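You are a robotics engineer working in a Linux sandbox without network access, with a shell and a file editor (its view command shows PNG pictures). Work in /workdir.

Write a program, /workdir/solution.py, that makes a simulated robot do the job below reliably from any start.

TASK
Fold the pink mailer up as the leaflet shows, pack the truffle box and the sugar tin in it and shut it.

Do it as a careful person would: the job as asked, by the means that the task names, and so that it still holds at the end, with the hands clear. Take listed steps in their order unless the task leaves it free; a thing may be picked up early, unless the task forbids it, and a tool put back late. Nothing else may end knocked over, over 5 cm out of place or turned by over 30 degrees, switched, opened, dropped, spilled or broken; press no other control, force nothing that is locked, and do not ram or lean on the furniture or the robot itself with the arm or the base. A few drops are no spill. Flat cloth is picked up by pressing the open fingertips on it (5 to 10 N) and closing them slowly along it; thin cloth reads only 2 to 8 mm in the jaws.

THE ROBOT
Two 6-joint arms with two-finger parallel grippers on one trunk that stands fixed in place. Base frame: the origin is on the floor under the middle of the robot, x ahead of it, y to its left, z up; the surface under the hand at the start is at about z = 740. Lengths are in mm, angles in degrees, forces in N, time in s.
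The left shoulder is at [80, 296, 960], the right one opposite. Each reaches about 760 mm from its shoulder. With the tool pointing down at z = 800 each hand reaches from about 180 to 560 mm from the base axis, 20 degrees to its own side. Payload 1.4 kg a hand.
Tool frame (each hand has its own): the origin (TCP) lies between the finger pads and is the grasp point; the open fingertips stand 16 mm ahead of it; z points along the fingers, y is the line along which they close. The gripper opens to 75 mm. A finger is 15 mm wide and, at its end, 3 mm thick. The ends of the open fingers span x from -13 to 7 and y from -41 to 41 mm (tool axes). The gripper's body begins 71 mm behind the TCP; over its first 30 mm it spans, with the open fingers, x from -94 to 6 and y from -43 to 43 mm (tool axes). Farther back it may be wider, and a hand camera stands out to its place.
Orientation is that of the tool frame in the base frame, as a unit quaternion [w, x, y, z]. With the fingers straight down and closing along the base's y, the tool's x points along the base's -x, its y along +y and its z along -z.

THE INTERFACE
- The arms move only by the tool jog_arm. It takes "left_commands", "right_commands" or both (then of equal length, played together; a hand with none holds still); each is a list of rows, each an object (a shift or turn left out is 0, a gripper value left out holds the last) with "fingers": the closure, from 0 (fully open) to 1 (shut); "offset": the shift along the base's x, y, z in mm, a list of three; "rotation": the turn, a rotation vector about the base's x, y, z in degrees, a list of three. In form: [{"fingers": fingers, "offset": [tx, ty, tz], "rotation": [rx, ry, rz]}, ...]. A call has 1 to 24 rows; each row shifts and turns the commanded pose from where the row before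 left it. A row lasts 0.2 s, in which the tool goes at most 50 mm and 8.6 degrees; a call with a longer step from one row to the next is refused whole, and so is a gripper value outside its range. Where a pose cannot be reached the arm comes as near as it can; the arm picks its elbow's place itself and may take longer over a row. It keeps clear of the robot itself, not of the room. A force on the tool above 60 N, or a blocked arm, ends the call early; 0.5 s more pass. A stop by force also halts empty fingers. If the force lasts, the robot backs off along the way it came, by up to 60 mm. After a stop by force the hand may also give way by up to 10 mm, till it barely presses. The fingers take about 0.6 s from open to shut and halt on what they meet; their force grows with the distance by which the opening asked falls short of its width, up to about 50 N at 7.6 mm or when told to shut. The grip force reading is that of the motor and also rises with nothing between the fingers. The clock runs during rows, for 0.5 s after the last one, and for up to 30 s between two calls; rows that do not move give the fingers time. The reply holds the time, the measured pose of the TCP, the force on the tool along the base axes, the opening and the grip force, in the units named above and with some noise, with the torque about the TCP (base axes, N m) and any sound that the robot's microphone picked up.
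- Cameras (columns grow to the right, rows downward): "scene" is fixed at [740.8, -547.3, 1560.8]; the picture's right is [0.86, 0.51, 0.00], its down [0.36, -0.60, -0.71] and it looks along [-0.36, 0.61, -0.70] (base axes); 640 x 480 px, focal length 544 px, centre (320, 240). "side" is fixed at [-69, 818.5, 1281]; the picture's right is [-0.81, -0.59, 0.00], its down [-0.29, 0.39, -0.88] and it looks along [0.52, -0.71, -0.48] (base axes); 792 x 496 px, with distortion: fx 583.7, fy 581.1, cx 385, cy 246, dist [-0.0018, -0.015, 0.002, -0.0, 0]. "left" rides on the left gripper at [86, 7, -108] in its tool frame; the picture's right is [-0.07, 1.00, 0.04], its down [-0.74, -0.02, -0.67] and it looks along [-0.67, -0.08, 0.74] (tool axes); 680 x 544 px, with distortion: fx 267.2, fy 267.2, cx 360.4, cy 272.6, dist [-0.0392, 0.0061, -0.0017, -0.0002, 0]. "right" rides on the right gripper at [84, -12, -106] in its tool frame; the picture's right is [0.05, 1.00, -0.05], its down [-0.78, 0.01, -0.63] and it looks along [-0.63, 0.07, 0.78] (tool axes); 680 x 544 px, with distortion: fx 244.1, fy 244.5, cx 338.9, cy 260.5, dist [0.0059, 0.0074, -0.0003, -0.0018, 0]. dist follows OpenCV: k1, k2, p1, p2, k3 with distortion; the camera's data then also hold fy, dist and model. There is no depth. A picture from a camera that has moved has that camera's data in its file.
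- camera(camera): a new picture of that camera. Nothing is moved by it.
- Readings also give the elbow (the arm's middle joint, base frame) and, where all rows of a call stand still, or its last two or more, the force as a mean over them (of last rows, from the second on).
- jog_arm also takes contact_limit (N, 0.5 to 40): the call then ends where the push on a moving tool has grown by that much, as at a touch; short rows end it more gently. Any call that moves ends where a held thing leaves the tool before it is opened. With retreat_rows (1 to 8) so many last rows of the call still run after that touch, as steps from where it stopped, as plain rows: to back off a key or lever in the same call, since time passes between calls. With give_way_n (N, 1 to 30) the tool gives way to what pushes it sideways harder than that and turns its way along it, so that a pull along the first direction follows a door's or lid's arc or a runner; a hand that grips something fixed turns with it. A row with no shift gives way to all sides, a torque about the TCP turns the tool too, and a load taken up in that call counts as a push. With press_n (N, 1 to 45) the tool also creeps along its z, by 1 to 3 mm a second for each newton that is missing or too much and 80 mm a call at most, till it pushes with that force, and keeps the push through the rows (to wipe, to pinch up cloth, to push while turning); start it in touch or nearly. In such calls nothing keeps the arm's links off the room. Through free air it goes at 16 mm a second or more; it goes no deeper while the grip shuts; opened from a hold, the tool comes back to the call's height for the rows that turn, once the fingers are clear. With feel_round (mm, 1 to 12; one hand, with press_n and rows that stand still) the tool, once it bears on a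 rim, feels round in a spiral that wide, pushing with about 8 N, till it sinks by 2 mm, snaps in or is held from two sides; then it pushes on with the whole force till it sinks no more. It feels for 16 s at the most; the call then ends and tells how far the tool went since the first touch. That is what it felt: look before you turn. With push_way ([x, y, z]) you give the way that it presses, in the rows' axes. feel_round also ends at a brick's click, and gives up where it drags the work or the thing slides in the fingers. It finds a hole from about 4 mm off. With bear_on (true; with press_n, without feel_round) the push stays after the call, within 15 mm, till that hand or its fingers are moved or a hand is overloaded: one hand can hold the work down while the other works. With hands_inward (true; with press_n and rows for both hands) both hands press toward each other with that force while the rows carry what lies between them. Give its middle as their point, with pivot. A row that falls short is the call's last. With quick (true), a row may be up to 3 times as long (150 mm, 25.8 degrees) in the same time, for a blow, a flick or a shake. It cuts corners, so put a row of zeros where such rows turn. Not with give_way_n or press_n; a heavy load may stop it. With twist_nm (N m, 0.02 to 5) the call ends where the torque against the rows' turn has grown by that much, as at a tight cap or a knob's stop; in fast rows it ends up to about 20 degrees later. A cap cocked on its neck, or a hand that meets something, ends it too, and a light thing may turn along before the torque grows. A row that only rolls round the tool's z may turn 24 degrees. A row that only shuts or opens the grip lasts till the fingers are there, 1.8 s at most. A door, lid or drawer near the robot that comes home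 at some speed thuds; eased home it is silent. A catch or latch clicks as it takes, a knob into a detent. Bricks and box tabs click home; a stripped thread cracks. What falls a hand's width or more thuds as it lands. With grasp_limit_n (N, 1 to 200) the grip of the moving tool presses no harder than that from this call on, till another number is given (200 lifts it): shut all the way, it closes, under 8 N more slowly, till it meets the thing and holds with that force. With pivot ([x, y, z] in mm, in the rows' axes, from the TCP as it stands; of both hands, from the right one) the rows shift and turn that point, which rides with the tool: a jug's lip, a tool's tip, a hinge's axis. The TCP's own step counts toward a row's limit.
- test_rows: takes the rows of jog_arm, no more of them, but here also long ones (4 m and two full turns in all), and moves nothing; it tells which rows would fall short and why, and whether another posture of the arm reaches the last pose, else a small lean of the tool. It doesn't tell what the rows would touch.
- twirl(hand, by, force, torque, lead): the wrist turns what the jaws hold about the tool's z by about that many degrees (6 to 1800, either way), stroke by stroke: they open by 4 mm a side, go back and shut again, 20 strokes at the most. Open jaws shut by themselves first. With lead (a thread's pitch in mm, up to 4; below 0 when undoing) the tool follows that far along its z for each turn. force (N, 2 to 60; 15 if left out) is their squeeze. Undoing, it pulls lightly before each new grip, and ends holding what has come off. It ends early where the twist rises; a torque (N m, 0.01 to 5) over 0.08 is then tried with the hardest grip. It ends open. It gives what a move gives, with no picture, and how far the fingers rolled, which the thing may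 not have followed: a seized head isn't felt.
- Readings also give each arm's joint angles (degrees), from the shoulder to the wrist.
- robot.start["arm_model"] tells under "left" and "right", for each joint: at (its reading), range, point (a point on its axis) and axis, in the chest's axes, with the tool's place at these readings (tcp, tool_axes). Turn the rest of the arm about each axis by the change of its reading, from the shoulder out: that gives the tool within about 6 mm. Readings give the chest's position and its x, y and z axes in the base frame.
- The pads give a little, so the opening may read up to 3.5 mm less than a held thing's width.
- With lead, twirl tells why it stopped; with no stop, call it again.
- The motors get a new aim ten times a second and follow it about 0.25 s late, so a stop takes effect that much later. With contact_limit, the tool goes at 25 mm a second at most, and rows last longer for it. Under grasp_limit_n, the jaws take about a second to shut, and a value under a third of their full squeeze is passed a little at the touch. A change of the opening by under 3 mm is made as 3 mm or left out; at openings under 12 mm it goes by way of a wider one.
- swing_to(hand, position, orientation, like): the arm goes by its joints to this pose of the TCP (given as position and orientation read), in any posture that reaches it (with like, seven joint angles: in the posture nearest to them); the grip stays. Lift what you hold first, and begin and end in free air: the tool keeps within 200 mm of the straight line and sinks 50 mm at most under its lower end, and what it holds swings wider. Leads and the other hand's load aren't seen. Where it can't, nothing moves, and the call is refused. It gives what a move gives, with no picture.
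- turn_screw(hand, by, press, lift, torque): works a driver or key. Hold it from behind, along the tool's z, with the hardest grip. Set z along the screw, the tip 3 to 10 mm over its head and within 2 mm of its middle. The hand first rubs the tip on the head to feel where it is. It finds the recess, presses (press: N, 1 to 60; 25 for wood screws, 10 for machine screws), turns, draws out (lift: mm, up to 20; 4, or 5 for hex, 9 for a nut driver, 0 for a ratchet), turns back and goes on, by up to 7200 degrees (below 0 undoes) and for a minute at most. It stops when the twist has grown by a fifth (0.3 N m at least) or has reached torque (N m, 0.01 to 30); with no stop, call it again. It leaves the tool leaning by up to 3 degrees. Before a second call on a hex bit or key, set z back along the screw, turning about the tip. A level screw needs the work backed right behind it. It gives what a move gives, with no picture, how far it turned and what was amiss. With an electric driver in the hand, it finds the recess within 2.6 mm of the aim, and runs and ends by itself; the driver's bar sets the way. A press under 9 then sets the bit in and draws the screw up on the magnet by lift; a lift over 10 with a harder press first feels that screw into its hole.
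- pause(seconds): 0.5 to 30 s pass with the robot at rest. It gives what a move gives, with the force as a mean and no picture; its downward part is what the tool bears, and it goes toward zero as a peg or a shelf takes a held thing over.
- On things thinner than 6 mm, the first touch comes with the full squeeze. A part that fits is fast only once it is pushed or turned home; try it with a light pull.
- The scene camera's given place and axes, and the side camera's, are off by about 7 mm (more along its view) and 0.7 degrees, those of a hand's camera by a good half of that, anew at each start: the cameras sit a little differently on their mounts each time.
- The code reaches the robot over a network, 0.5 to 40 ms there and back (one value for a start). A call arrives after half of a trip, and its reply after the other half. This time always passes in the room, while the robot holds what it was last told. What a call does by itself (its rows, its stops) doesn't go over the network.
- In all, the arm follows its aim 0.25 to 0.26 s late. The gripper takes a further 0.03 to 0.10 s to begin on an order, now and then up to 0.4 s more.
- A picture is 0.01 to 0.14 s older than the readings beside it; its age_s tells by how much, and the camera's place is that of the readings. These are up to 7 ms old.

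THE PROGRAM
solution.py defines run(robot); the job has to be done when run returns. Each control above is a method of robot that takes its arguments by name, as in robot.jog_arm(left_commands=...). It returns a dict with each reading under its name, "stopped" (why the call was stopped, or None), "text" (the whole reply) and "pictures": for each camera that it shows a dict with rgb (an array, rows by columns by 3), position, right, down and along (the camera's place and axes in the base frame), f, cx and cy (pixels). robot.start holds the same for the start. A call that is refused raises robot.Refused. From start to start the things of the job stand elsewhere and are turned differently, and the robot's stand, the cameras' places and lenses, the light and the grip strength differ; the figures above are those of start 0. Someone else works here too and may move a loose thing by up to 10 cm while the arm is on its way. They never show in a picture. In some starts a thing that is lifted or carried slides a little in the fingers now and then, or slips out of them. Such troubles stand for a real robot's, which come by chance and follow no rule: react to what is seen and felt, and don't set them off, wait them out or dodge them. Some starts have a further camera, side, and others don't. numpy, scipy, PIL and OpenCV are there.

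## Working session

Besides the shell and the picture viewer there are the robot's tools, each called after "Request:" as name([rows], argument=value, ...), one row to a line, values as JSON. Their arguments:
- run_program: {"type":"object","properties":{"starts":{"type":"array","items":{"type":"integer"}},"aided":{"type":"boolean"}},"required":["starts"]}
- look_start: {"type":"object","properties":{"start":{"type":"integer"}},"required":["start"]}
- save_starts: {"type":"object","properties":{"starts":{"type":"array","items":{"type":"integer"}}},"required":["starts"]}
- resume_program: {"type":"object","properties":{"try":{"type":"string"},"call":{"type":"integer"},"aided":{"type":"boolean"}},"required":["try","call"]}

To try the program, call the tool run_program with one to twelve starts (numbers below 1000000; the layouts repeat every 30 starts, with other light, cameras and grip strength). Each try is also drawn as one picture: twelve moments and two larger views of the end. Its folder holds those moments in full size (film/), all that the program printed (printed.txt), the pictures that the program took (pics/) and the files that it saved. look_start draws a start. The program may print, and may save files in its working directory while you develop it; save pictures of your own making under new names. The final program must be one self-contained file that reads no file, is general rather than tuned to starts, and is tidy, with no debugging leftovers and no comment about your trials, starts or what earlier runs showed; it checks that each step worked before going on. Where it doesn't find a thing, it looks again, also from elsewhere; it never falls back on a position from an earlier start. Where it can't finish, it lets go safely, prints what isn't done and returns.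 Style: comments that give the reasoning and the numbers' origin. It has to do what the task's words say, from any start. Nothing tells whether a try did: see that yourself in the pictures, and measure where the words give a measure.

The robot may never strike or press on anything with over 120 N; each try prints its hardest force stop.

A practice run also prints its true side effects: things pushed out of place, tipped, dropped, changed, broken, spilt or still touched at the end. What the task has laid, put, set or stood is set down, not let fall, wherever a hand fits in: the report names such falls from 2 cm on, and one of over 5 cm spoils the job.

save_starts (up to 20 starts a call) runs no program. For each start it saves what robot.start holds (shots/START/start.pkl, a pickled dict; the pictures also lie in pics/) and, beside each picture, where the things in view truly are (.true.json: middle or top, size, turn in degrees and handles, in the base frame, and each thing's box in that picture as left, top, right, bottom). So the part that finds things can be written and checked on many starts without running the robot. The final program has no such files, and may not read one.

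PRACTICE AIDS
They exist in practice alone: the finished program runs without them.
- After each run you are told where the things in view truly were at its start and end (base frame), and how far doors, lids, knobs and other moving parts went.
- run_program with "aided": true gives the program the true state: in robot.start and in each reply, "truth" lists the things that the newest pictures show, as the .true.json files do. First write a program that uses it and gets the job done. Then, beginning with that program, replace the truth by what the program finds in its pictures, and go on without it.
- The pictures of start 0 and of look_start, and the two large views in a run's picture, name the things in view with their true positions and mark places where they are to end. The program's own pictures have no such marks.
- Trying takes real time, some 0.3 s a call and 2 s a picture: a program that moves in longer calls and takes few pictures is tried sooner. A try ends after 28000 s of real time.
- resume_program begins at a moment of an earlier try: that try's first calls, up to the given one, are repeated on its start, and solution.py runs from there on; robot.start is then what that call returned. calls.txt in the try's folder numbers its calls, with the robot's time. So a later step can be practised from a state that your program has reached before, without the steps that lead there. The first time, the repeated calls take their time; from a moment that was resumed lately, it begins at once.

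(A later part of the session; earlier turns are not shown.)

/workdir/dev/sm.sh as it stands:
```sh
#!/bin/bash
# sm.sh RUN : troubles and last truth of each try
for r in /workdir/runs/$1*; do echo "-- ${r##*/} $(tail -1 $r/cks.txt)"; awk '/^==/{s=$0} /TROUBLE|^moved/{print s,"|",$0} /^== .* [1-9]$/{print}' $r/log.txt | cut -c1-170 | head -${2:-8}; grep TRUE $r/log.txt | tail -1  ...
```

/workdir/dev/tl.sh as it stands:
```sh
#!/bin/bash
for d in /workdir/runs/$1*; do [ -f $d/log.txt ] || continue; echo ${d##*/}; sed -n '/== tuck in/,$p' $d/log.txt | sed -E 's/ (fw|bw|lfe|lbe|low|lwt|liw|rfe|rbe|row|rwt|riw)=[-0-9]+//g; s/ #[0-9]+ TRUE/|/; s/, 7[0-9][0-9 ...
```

```bash
cd /workdir; ls; ls dev src; wc -l src/*.py; dev/sm.sh 133_start53; dev/tl.sh 133_start53 | head -150
```

```text
__pycache__
dev
pics
runs
shots
solution.py
src
src_118
src_122
src_132
src_bak_102
src_bak_113
start0
dev:
all.py
c2.py
cal1.py
cam.py
cfit.py
dr.py
dry.py
e.py
e_cal.py
e_full.py
e_scoop.py
ed.py
fake.py
feas.py
fin.py
fits.pkl
g.py
geo.py
gv.py
harness.py
hr.py
i_flaps_old.py
i_flaps_small_radius.py
k0.py
leaf.png
lg.sh
lib0.py
lib1.py
lk.py
log.txt
m.png
m1.png
mk.sh
mont.py
notes.txt
o0
o1
o1.txt
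o2.txt
ov.py
p.py
rect.png
rect.py
seq.py
sheet0.png
sheet1.png
sm.sh
t.py
t1.py
t2.py
t3.py
t4.py
tab.py
tc.py
tk.sh
tl.sh
top.py
tp.py
tp_112_start11.pkl
tp_117_start17.pkl
tp_117_start18.pkl
tp_117_start20.pkl
tp_117_start23.pkl
tp_117_start24.pkl
tp_117_start25.pkl
tp_118_start31.pkl
tp_118_start33.pkl
tp_118_start34.pkl
tp_118_start56.pkl
tp_118_start58.pkl
tp_118_start59.pkl
use.py
v1.py
v2.py
v3.py
v4.py
v5.py
vis0.py

src:
a_geometry.py
b_mailer.py
c_vision.py
d_calibration.py
e_motion.py
f_table.py
g_survey.py
h_strokes.py
i_flaps.py
j1_goods.py
j2_place.py
k_lid.py
m_job.py
   162 src/a_geometry.py
   137 src/b_mailer.py
   272 src/c_vision.py
   104 src/d_calibration.py
   326 src/e_motion.py
   136 src/f_table.py
   164 src/g_survey.py
   183 src/h_strokes.py
   414 src/i_flaps.py
   223 src/j1_goods.py
   193 src/j2_place.py
   174 src/k_lid.py
   131 src/m_job.py
  2619 total
-- 133_start53 til4 725 1374
== tuck in the lid 1
== tuck in the lid 2
== tuck in the lid 3
== tuck in the lid 3 | TROUBLE the mailer is not as it was expected do_job act tuck_in set_up look look
== tuck in the lid 4
== tuck in the lid 4 | TROUBLE 5 attempts to tuck in the lid have failed <module> run main go run do_job
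 #725 TRUE [488, 54, 741] -74 fw=91 bw=91 l=55 tf=37 low=90 lwt=94 llw=102 rfe=90 row=90 rwt=94 riw=86 rlw=98
133_start53
== tuck in the lid 0
 room 3 set_up
 ('0', '3 r own [26 48 34 86 28 -60]; 4 l lwt f(5,14); 5 l liw f(5,14)') [-88. -38.] [8.2 0. -5.7]
#555 look rl [413.3 -1.7] -90.8
 #556 near l [-87.8 -38.3 76.9] err [0.2 -0.3 -0.3] push [-0.2 -0. 0.3] w 22.5
 #557 hold l [-88.6 -38.5 68.6] err [-0.3 -0.8 -1.4] push [-0.4 -0.3 -2.4] w 22.5
 #558 hold l [-86.8 -39.7 70.1] err [1.4 -1.9 0.1] push [-1. -0.4 -17.1] w 22.5
 #559 r [38.9 33.5 205.6] err [-1.1 0.1 0.2] push [0.3 -0.1 -0. ] w 53.0 | [412, 2] -91 l=-8 tf=68 llw=102 rlw=98
 #561 r [38. 24.6 187.1] err [-2. -2. 0.2] push [0.8 -0.3 -0.9] w 56.0 | [412, 2] -91 l=-7 tf=93 llw=102 rlw=98
 #563 r [39.6 31.3 170.5] err [-0.4 2.9 3.2] push [0.6 0.7 -3.5] w 53.1 | [412, 2] -91 l=-8 tf=115 llw=102 rlw=98
 #565 r [39.3 31.2 170.6] err [-0.7 2.8 3.3] push [0.5 0.3 -4.1] w 53.1 | [412, 2] -91 l=-8 tf=115 llw=102 rlw=98
 #567 r [38.3 8.5 163.2] err [-1.7 -4.1 2.3] push [0.6 -0.1 -4.8] w 42.7 | [412, 2] -91 l=5 tf=115 llw=102 rlw=98
 #569 r [39.5 -13.1 150.7] err [-0.5 -11. -1.5] push [0.8 -0.6 -4.2] w 42.3 | [412, 2] -91 l=19 tf=114 llw=102 rlw=98
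 #571 r [39.9 -19.4 143.7] err [-0.1 -4.3 2.6] push [0.5 0. -5.5] w 46.2 | [412, 2] -91 l=22 tf=115 llw=102 rlw=98
 #573 r [40.6 -25.7 135.8] err [0.6 0.4 7.8] push [-0.3 -0.3 -7.8] w 55.2 | [412, 2] -91 l=24 tf=115 llw=102 rlw=98
 #575 r [40.3 -30.7 128.8] err [0.3 0.1 7.9] push [-0.9 -1.1 -9.6] w 61.5 | [412, 2] -91 l=27 tf=115 llw=102 rlw=98
 #579 r [37.6 -35.7 113.7] err [-2.4 2.3 7.3] push [-0.5 -1.5 -6.6] w 61.1 | [416, 4] -91 l=37 tf=115 llw=102 rlw=98
stopped in row 2 (right hand): the held thing left the tool; the commanded pose is now the measured one [-0.1, 0.0, -0.1] [-1.4, 1.0, 1.6]
 #582 r [37.3 -38.9 92.2] err [-2.7 4. 1.2] push [-0.2 -0.9 -6.8] w 60.0 | [430, 5] -90 l=59 tf=101 llw=102 rlw=98
 #584 r [46.5 -51.8 65.8] err [6.5 -6.4 -9.2] push [0.3 -0.5 -3.1] w 60.0 | [427, -6] -91 l=78 tf=82 llw=102 rlw=98
 #586 r [47.3 -53.7 58.2] err [7.3 -8.1 -8.8] push [-0.3 0.6 -1.8] w 59.8 | [428, -7] -91 l=82 tf=77 llw=102 rlw=98
 #588 r [37.8 1.3 73. ] err [-2.2 0.3 5.3] push [-1.2 1.2 -8.2] w 74.7 | [427, 2] -91 l=86 tf=52 llw=102 rlw=98
 #591 r [39.6 0.5 72.2] err [-0.4 -0.5 4.5] push [-0.7 -0.5 -19.4] w 74.8 | [428, 3] -91 l=87 tf=40 llw=102 rlw=98
#598 look lr [423.4 2.6] -92.5 l=57(+2) tf=55(-3)
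felt 0.05 94.0 | [424, 2] -92 l=55 tf=58 llw=102 rlw=98
== tuck in the lid 1
 room 4 set_up
 ('0', '4 l lwt f(5,14); 5 l liw f(5,14)') [-88. -38.] [8.7 0. -5. ]
#603 look rl [422.7 3.3] -92.8
 #604 near l [-87.9 -39.3 77.2] err [0.1 -1.3 -0. ] push [-0.3 0. 0.4] w 22.1
 #605 hold l [-89.4 -37.9 68.8] err [-1.3 -1.2 -1.2] push [0.3 -0. -3.1] w 22.1
 #606 hold l [-88.6 -37.3 71. ] err [-0.4 -0.5 1. ] push [0.5 -0.3 -18.9] w 22.1
 #607 r [10.8 -82.4 114.4] err [0.8 -2.9 0.1] push [-0.2 0.3 0.5] w 74.8 | [424, 2] -92 l=56 tf=58 llw=102 rlw=98
 #609 r [10.6 -58.5 112.9] err [0.6 1.4 -1.2] push [-0.4 1.3 -1. ] w 74.8 | [425, 4] -92 l=57 tf=74 llw=102 rlw=98
 #611 r [11.4 -29.2 106.2] err [1.4 10.8 5.2] push [-1.1 2.7 -2.4] w 60.2 | [443, 14] -80 l=62 tf=86 llw=102 rlw=98
 #613 r [10.2 -33.8 103.1] err [0.2 6.2 2. ] push [-0.9 1.4 -1.3] w 60.2 | [443, 14] -80 l=63 tf=82 llw=102 rlw=98
 #615 r [9.5 -40.4 84. ] err [-0.5 3.8 -0.5] push [-0.7 1. -0.3] w 60.1 | [443, 14] -80 l=71 tf=80 llw=106 rlw=98
 #617 r [7.4 -44. 76.7] err [-2.6 1.2 0.6] push [-0.9 1.1 -1. ] w 60.1 | [443, 14] -80 l=72 tf=80 llw=108 rlw=98
 #622 r [8.3 -30.3 72.9] err [-1.7 15.3 6. ] push [-0.3 0.8 -0.8] w 60.1 | [466, 9] -80 l=71 tf=73 llw=102 rlw=98
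 #624 r [6.9 3.3 74.5] err [-3.1 2.3 6.8] push [-1. 0.7 -7.7] w 75.0 | [452, 13] -83 l=86 tf=50 llw=102 rlw=98
 #627 r [8.9 2.7 71.9] err [-1.1 1.7 4.2] push [-0.2 -1.4 -21.5] w 75.0 | [452, 13] -83 l=87 tf=33 llw=102 rlw=98
#634 look lr [441.3 10.7] -85.4 l=58(+3) tf=48(-3)
felt 0.05 88.5 | [441, 11] -85 l=55 tf=52 llw=102 rlw=98
== tuck in the lid 2
 room 4 set_up
 ('0', '4 l lwt f(5,14); 5 l liw f(5,14)') [-88. -38.] [8.7 0. -5. ]
#639 look rl [440. 12.] -85.4
 #640 near l [-88. -39.3 77.4] err [-0. -1.3 0.2] push [-0.4 -0.1 0.7] w 21.9
 #641 hold l [-90.5 -39.2 68.2] err [-2.5 -2.5 -1.8] push [0.7 0.1 -3. ] w 21.9
 #642 hold l [-89.9 -40.4 69.5] err [-2. -3.7 -0.5] push [0.5 -0.4 -18.7] w 21.9
 #643 r [9.7 -82.8 116.8] err [-0.3 -1.2 -0.8] push [-0. 0.2 0.8] w 75.0 | [441, 11] -85 l=55 tf=54 llw=102 rlw=98
 #645 r [12.5 -60.9 114.2] err [2.5 0.7 -1.9] push [-0.4 1.1 -0.5] w 75.0 | [441, 11] -85 l=56 tf=70 llw=102 rlw=98
 #647 r [9.8 -27.3 108.3] err [-0.2 12.7 7.3] push [-0.7 1.9 -1. ] w 60.3 | [462, 28] -70 l=65 tf=73 llw=102 rlw=98
 #649 r [9.8 -28.9 106.4] err [-0.2 11.1 5.4] push [-0.8 0.6 -0.9] w 60.2 | [462, 28] -70 l=66 tf=71 llw=102 rlw=98
 #651 r [9. -37.3 87. ] err [-1. 6.9 2.4] push [-0.9 0.5 -0.6] w 60.2 | [462, 28] -70 l=73 tf=70 llw=109 rlw=98
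 #653 r [8.1 -45.7 74.4] err [-1.9 -0.4 -1.6] push [-0.4 0.3 -0.4] w 60.3 | [462, 28] -70 l=73 tf=69 llw=111 rlw=98
 #658 r [9.3 -28.4 74.3] err [-0.7 17.3 7.4] push [-0.5 0.7 -0.5] w 60.2 | [483, 27] -69 l=73 tf=68 llw=102 rlw=98
 #660 r [6.5 1.7 74.4] err [-3.5 0.8 6.7] push [-0.7 0.6 -7. ] w 75.0 | [468, 29] -74 l=87 tf=49 llw=102 rlw=98
 #663 r [8. 1. 72.1] err [-2. 0. 4.4] push [-0. -1.7 -24.1] w 75.0 | [468, 29] -74 l=88 tf=26 llw=102 rlw=98
#670 look lr [460.7 26.7] -75.5 l=45(-10) tf=78(+33)
felt 0.13 80.0 | [460, 27] -75 l=55 tf=46 llw=102 rlw=98
== tuck in the lid 3
 room 4 set_up
 ('0', '4 l lwt f(5,14); 5 l liw f(5,14)') [-88. -38.] [8.7 0. -5. ]
TROUBLE the mailer is not as it was expected do_job act tuck_in set_up look look
#675 look rl [460.7 26.7] -75.5 | [460, 26] -75 l=54 tf=46 llw=102 rlw=98
 travel r -3 ends 26 26 at 0/26 26 r own [-5 14 94 75 2 -8]
#690 look lr [462. 26.2] -75.7 l=56(+3) tf=42(-4)
felt 0.10 77.5
== tuck in the lid 4
 room 4 set_up
 ('0', '4 l lwt f(5,14); 5 l liw f(5,14)') [-88. -38.] [8.7 0. -5. ]
#694 look rl [461.7 25.9] -75.7
 #695 near l [-88.7 -39.5 76.7] err [-0.7 -1.5 -0.5] push [0.6 0.3 -0.6] w 22.1
 #696 hold l [-87.6 -38.5 69.1] err [-0.3 -2. -0.9] push [0.3 0.3 -3.2] w 22.1
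 #697 hold l [-85.2 -40.7 69.2] err [2.1 -4.1 -0.8] push [-2.4 -0.5 -16.2] w 22.1
 #698 r [8.8 -81.5 127.1] err [-1.2 -0.6 0.4] push [-0.1 0.1 1.2] w 75.0 | [461, 27] -75 l=54 tf=48 llw=102 rlw=98
 #700 r [10.6 -63.9 116. ] err [0.6 -0.8 -2.1] push [-0.2 1.3 -0.5] w 75.0 | [462, 27] -75 l=55 tf=68 llw=102 rlw=98
 #702 r [8.5 -29.9 107.5] err [-1.5 10.1 6.4] push [-0.3 2.6 -0.9] w 60.3 | [475, 50] -59 l=57 tf=89 llw=107 rlw=98
 #704 r [8.3 -30. 107.4] err [-1.7 10. 6.4] push [-0.2 1.7 -1.3] w 60.3 | [475, 50] -59 l=57 tf=89 llw=106 rlw=98
 #706 r [7.9 -30.6 94.6] err [-2.1 13.5 10.1] push [-0.4 0.9 -3. ] w 60.3 | [475, 51] -59 l=58 tf=97 llw=106 rlw=98
 #708 r [6.7 -28.2 89.7] err [-3.3 17.1 13.6] push [-0.8 -0.1 -4.9] w 60.4 | [475, 51] -59 l=58 tf=102 llw=106 rlw=98
 #712 r [8.8 -27.4 75.2] err [-1.2 18.3 8.2] push [-0.1 0.3 0.1] w 60.2 | [506, 57] -66 l=72 tf=63 llw=102 rlw=98
 #714 r [7.4 4.1 74.6] err [-2.6 3.1 6.9] push [-0.8 0.3 -6.4] w 75.0 | [493, 55] -72 l=87 tf=44 llw=102 rlw=98
 #717 r [9.3 4.9 75.3] err [-0.7 4. 7.6] push [-0.3 -2.5 -30.2] w 75.0 | [494, 55] -72 l=88 tf=16 llw=102 rlw=98
#724 look lr [488.7 54. ] -74.2 l=46(-9) tf=74(+38)
felt 0.10 66.0 | [488, 54] -74 l=55 tf=37 llw=102 rlw=98
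TROUBLE 5 attempts to tuck in the lid have failed <module> run main go run do_job
 travel r -2 ends 27 26 at 25/26 26 r own [-7 14 95 75 1 -8]
```

```bash
cd /workdir; cat src/k_lid.py src/m_job.py
```

```text
# ------------------------------------------------------------------------------------------------
# The lid.
# ------------------------------------------------------------------------------------------------

LID_PARTS = ["lid", "tuck flap", "front wall"]
PRESS_RADIUS = 58  # so far from its hinge a fingertip presses the lid, while the other one hangs outside
TUCKED = 116  # the tuck flap's fold on its way in; under 105 degrees its end would land on the front wall


def flap_grip(mailer, name, across, hand, gap, off=0, force=(0, 0, 0)):
    """A stage with the jaws astride a flap, or drawn back by `off`.  `hand` gives the tool's x and z in the flap."""
    axes = mailer.frame(name)[:3, :3] @ np.c_[hand[0], np.cross(hand[1], hand[0]), hand[1]]
    point = mailer.point(*PANEL[name].spot(42, across) + HALF_CARD * EZ, on=name)
    return Aim(point - off * axes[:, 2], axes, gap, force=force), mailer


def wing_stroke(mailer, name, slant, turn):
    """Takes an upright wing by its faces and twists it round its crease by `turn`, which spares the lid's
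    own crease.  From there the outer fingertip pushes it nearly flat.  It then rests at about 98 degrees,
    far enough in to stop the tuck flap from being folded too far."""
    panel = PANEL[name]
    hand = panel.away * cos(slant) - EY * sin(slant), -EY * cos(slant) - panel.away * sin(slant)

    def gripping(angle, gap, off=0):
        return flap_grip(mailer.folded({name: angle}), name, 185, hand, gap, off)

    def pushing(angle, share):
        state, axes = mailer.folded({name: angle}), gripping(turn, 0)[0].axes
        force = state.way(0, 0, share * crease_torque(mailer, name, angle) / 46, on=name)
        return Aim(state.point(*panel.spot(46, 185), on=name), axes, 24, TIP + 12 * np.cross(*hand)[2] * EY, force), state

    first = min(mailer.angles[name], turn)
    return [gripping(first, 36, 45), gripping(first, 36), *(gripping(angle, 0) for angle in steps(first, turn, 7)),
            *(pushing(angle, 1) for angle in steps(turn, 169, 7)), *(pushing(angle, 0) for angle in steps(169, 98, 10)),
            gripping(98, 30), gripping(98, 30, 48)]


def crease_wing(rig, arm):
    name = f"{arm.side} lid wing"
    plans = (partial(wing_stroke, name=name, slant=slant, turn=turn) for slant in (56, 50, 62) for turn in (88, 78))
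    start, astride, *aims = set_up(rig, arm, plans, [name], front_holds)
    pushing = [k for k, aim in enumerate(aims) if aim.force.any()]
    rig.move(arm, start, astride, speed=15)
    rig.move(arm, aims[0], rest=3)
    work(rig, arm, *aims[:pushing[0]])
    work(rig, arm, aims[pushing[0]], speed=12)
    drive(rig, arm, aims[pushing[0]:pushing[-1] + 1], 1, 6, 3, speed=12)
    rig.robot.pause(seconds=6)
    show(rig, arm); truth(rig, arm.side)
    work(rig, arm, *aims[pushing[-1] + 1:])
    finish_stroke(rig, arm, {"lid": 0, name: 98})


def tuck_stroke(mailer, sign, across, slant, turn):
    """Takes the tuck flap by its faces and twists it to 112 degrees; at 115 it would meet the wings.  The hand
    can only dip by `turn`, so the lid is leant back for the rest, and brought upright again afterward."""
    hand = sign * EX * sin(slant) - EY * cos(slant), -sign * EX * cos(slant) - EY * sin(slant)

    def stage(lid, fold, gap=0, off=0, push=0):
        state = mailer.folded({"lid": lid, "tuck flap": fold})
        return flap_grip(state, "tuck flap", across * sign, hand, gap, off, state.way(0, 0, push, on="lid"))

    lid, fold = mailer.angles["lid"], mailer.angles["tuck flap"]
    # Each of the two creases takes about 1.5 N at the lid's far end.
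    return [stage(lid, fold, 36, 45), stage(lid, fold, 36), stage(lid, fold),
            *(stage(*angles, push=-1) for angles in steps((lid, fold), (-4, turn + 4), 7)[1:]),
            *(stage(turn - angle, angle, push=-3) for angle in steps(turn + 10, 112, 7)),
            *(stage(*angles) for angles in steps((turn - 100, 100), (5, 64), 10)), stage(0, 64, 30), stage(0, 64, 30, 44)]


def crease_tuck(rig, arm):
    plans = (partial(tuck_stroke, sign=arm.sign, across=across, slant=slant, turn=turn)
             for turn in (80, 74) for slant in (38, 33, 43) for across in (10, 20))
    start, astride, *aims = set_up(rig, arm, plans, ["tuck flap"], front_holds)
    deepest = max(k for k, aim in enumerate(aims) if aim.force.any())
    rig.move(arm, start, astride, speed=15)
    rig.move(arm, aims[0], rest=3)
    drive(rig, arm, aims[:deepest + 1], 1, 3, 2, speed=12)
    rig.robot.pause(seconds=6)
    show(rig, arm); truth(rig, arm.side)
    work(rig, arm, *aims[deepest + 1:], speed=15)
    finish_stroke(rig, arm, {"lid": 0, "tuck flap": 64})


def lid_press(mailer, sign, across, lean, angle, slant, gap, force):
    """A stage with the rear fingertip on the lid, while the tuck flap slides down the front wall."""
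    hand, lid = tool_axes(90 - 90 * sign, (lean * sign, 0)), PANEL["lid"]
    state = mailer.folded({"lid": angle, "tuck flap": np.interp(angle, (67, 90), (106, 90))})
    return Aim(state.point(*lid.spot(PRESS_RADIUS, across * sign), on="lid"), mailer.axes @ rot_x(slant) @ hand,
               gap, (6, hand[1, 1] * gap / 2, 16), state.way(0, 0, force, on="lid")), state


def pressing_stroke(mailer, sign, across, lean):
    stage, first = partial(lid_press, mailer, sign, across, lean, slant=6, gap=OPEN), min(mailer.angles["lid"], 85)
    stages = [stage(angle, force=5) for angle in steps(first, 91, 4)]
    (touching, _), (shut, state) = stages[0], stages[-1]
    return [(touching.slack(40 * EZ), mailer), (touching.slack(), mailer), *stages, (shut.slack(), state), (shut.slack(70 * EZ), state)]


def closing_strokes(mailer, sign, across, lean):
    """The jaws straddle the corner between lid and tuck flap.  First the front fingertip folds the flap.  Then both
    swing the lid over until the flap is 15 mm inside.  Last the front one comes out, while the rear one pushes on."""
    hand, lid, tuck = tool_axes(90 - 90 * sign, (lean * sign, 0)), PANEL["lid"], PANEL["tuck flap"]
    first, loose = mailer.angles["lid"], min(mailer.angles[tuck.name], 100)

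    def straddling(angle, fold, slant, off_lid):
        state = mailer.folded({"lid": angle, tuck.name: fold})
        gap = min((45 * sin(fold) + 2 + off_lid) / cos(angle - slant), OPEN)
        on_flap, lever = np.interp(fold, (loose, TUCKED), (0, 3.4)), lid.length + 45 * cos(fold) - gap * sin(angle - slant)
        on_lid = (crease_torque(mailer, "lid", angle) - on_flap * (45 + lid.length * cos(fold))) / lever * (angle > first)
        force = state.way(0, 0, on_flap, on=tuck.name) + state.way(0, 0, on_lid, on="lid")
        return Aim(state.point(*tuck.spot(45, across * sign), on=tuck.name), mailer.axes @ rot_x(slant) @ hand,
                   gap, (6, -hand[1, 1] * gap / 2, 16), force), state

    def folding(angle, fold):
        return straddling(angle, fold, max(angle + fold / 2 - 88, 0), 10)

    def swinging(angles):
        # From 36 degrees on the hand turns with the lid, since a sliding fingertip would drag the tray along.
        return [straddling(angle, TUCKED, max(angle - 45, -angle / 4), 0) for angle in angles]

    press, upright = partial(lid_press, mailer, sign, across, lean), min(first, 48)
    held = np.clip(first / 0.58, 36, 62)
    return ([(folding(first, loose)[0].slack(25 * EZ), mailer), folding(first, loose),
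             *(folding(upright, fold) for fold in np.interp(range(1, 7), (0, 4), (loose, TUCKED))),
             *swinging(steps(upright, held, 5)[1:])],
            swinging(steps(held, 67, 5)[1:]),
            [press(68, 14, 60, 5), press(70, 6, 60, 5), *pressing_stroke(mailer.folded({"lid": 72}), sign, across, lean)[2:]])


def lid_plan(rig, arm, stroke, stages_of=list):
    plans = (partial(stroke, sign=arm.sign, across=across, lean=lean) for lean in (30, 38, 46, 22) for across in (10, 25, 40))
    return choose(plans, lambda plan: (rig.room(arm, aim, None, state, LID_PARTS) for aim, state in stages_of(plan(rig.mailer))), 3)


def press_home(rig, arm, stroke):
    """Only the spring of the tuck flap against the front wall keeps the lid shut.  So the lid is held down
    until its own crease has slackened as far as it will, which takes some 15 s."""
    *aims, slack, clear = (aim for aim, _ in stroke)
    rig.move(arm, *aims, speed=10)
    show(rig, arm); truth(rig, "right")
    if arm.point[2] > slack.point[2] + 30:
        raise Trouble("the lid does not go down")
    # The flap wedges against the front wall on its last millimetres.
    rig.move(arm, slack.but(force=-(17 + 3 * rig.attempt) * EZ), speed=10)
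    rig.robot.pause(seconds=20)
    show(rig, arm); truth(rig, "right")
    rig.move(arm, aims[-1], slack, clear, speed=10)
    rig.mailer = stroke[-1][1]
    inspect(rig, ["lid", "tuck flap"])


def tuck_in(rig, arm):
    """The other hand holds the tray at a front corner, where the wing comes last, until the push goes straight down."""
    plan = lid_plan(rig, arm, closing_strokes, itertools.chain.from_iterable)
    aims = set_up(rig, arm, [lambda mailer: plan(mailer)[0]], LID_PARTS, partial(rim_holds, rows=(-38,), gap=22))
    folding, swinging, pressing = plan(rig.mailer)
    track(rig, arm, aims)
    rig.mailer = folding[-1][1]
    let_go(rig, rig.other(arm))
    rig.park(rig.other(arm))
    track(rig, arm, [aim for aim, _ in swinging])
    press_home(rig, arm, pressing)


def press_lid(rig, arm):
    plan = lid_plan(rig, arm, pressing_stroke)
    rig.bring({arm: plan(rig.mailer)[0][0]})
    look(rig, *rig.arms)
    press_home(rig, arm, plan(rig.mailer))


# ------------------------------------------------------------------------------------------------
# The job.  Each step has a test, made from what was last seen, heard or felt, and the next thing to
# do is always the first step that fails its test.
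# ------------------------------------------------------------------------------------------------

ATTEMPTS = 5


class Step:
    """What to do, the test for its being done, and the creases that are in doubt if it goes wrong."""

    def __init__(self, text, action, is_done, creases=()):
        self.text, self.action, self.is_done, self.creases = text, action, is_done, creases
        self.attempts = 0


def job_steps(rig):
    def fold(verb, name, wanted, least, action, arm, others=(), unless=()):
        """After two attempts the angle `least` will do.  A fold is not redone once those in `unless` are begun."""
        def is_done():
            return (rig.mailer.bend(name) >= (wanted if step.attempts < 2 else least)
                    or any(rig.mailer.bend(later) > 20 for later in unless))

        step = Step(f"{verb} the {name}", partial(action, rig, arm), is_done, sorted([name, *others], key=INDEX.get))
        return step

    front_ears = [f"{side} front ear" for side in SIDES]
    for arm in rig.arms:
        yield fold("lift", f"{arm.side} back ear", 12, 9, lift_back_ear, arm)
        yield fold("fold", f"{arm.side} back ear", 78, 72, crease_back_ear, arm)
    yield fold("lift", "front wall", 12, 9, lift_front_wall, rig.left)
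    yield fold("fold", "front wall", 85, 78, crease_front_wall, rig.right, front_ears, front_ears)
    for arm in rig.arms:
        yield fold("fold", f"{arm.side} front ear", 78, 72, crease_front_ear, arm, ["front wall"])
    for arm in rig.arms:
        yield fold("lift", f"{arm.side} inner wall", 24, 20, crease_side, arm, unless=[f"{arm.side} outer wall"])
    for arm in rig.arms:
        yield fold("raise", f"{arm.side} outer wall", 38, 34, raise_side, arm, [f"{arm.side} inner wall"])
    for arm in rig.arms[::-1]:
        yield Step(f"close the {arm.side} side", partial(close_side, rig, arm), partial(rig.latched.count, arm.side),
                   ["front wall", "back wall", f"{arm.side} outer wall", f"{arm.side} inner wall"])
    for name in (BOX, TIN):
        yield Step(f"pack the {name}", partial(pack, rig, name), partial(rig.packed.get, name))
    for arm in rig.arms[::-1]:
        yield fold("fold", f"{arm.side} lid wing", 85, 80, crease_wing, arm, ["lid"], ["lid", "tuck flap"])
    yield fold("fold", "tuck flap", 56, 50, crease_tuck, rig.right, ["lid"], ["lid"])
    # A lid only stays more than 66 degrees shut if its flap is inside.
    yield fold("tuck in", "lid", 66, 66, tuck_in, rig.right, ["tuck flap"])
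    yield fold("press home", "lid", 90, 86, press_lid, rig.right, ["tuck flap"])


def withdraw(rig, arm):
    """Stops pushing, opens the jaws unless they carry a good, and backs away from the card."""
    if arm.way_out:
        # A back wall that was left to snap down would tip the tray up.
        if arm.aim.gap == 0 and rig.mailer.angles["back wall"] > 70 and not rig.clicks:
            hold_back_wall(rig, arm, 52)
        return let_go(rig, arm)
    here = Aim(place(arm.pose, TIP), arm.pose[:3, :3], arm.told_gap)
    free = here.but(gap=max(here.gap, min(arm.gap + 24, OPEN)))
    ways = (length * unit(up * EZ - here.axes[:, 2]) for length in (90, 50, 20, 0) for up in (0.8, 0, 3))
    away = choose(map(free.but, ways), lambda aim: [arm.shape_at(aim)[2]])
    near = rig.mailer.distance(arm.shape_at(here)[0][:FINGERS]).min() < 20 or here.point[2] < rig.table + 25
    rig.move(arm, here, *([free, free, away] if near else []), speed=15, **({} if arm.load else {"grasp_limit_n": 200}))


def recover(rig, creases):
    """Frees the hands after a mishap and finds out how things stand."""
    for arm in rig.arms:
        if arm.load and not is_held(arm):
            rig.dropped[arm.load.name], arm.load = arm.load.carried(arm.pose), None
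    clear_hands(rig)
    relocate(rig, creases)
    for good in list(rig.dropped.values()):
        find_dropped(rig, good)
        del rig.dropped[good.name]


def persist(action, *arguments):
    """Tries an action a few times, and passes on the last trouble."""
    for left in range(2, -1, -1):
        try:
            return action(*arguments)
        except Trouble as trouble:
            if not left:
                raise
            print(f"Trying again: {trouble}.")


def do_job(rig, job):
    persist(survey, rig)
    unsettled = False
    while step := next((step for step in job if not step.is_done()), None):
        if step.attempts == ATTEMPTS:
            raise Trouble(f"{ATTEMPTS} attempts to {step.text} have failed")
        rig.attempt, step.attempts = step.attempts, step.attempts + 1
        try:
            # A tray that could not be brought back to its place is worked on where it is.
            unsettled = rig.mailer.angles["lid"] < 20 and not (unsettled and rig.latched)
            if unsettled:
                settle(rig)
                unsettled = False
            step.action()
        except Trouble as trouble:
            print(f"Could not {step.text}: {trouble}.")
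            persist(recover, rig, step.creases)


def clear_hands(rig):
    for arm in sorted(rig.arms, key=lambda arm: len(arm.way_out)):
        withdraw(rig, arm)
    for arm in rig.arms:
        if arm.load:
            set_down(rig, arm, arm.taken_at)
    rig.park(*rig.arms)


def run(robot):
    rig = Rig(robot)
    job = list(job_steps(rig))
    try:
        do_job(rig, job)
        print("The mailer is folded, packed and shut.")
    except Exception as trouble:  # Whatever went wrong, the hands must still let go.
        undone = [step.text for step in job if not (rig.mailer and step.is_done())]
        print(f"Giving up: {trouble}. Not done: {', '.join(undone)}.")
    try:
        if rig.mailer:
            persist(clear_hands, rig)
    except (Trouble, robot.Refused) as trouble:
        print(f"The hands could not be taken clear: {trouble}.")
```

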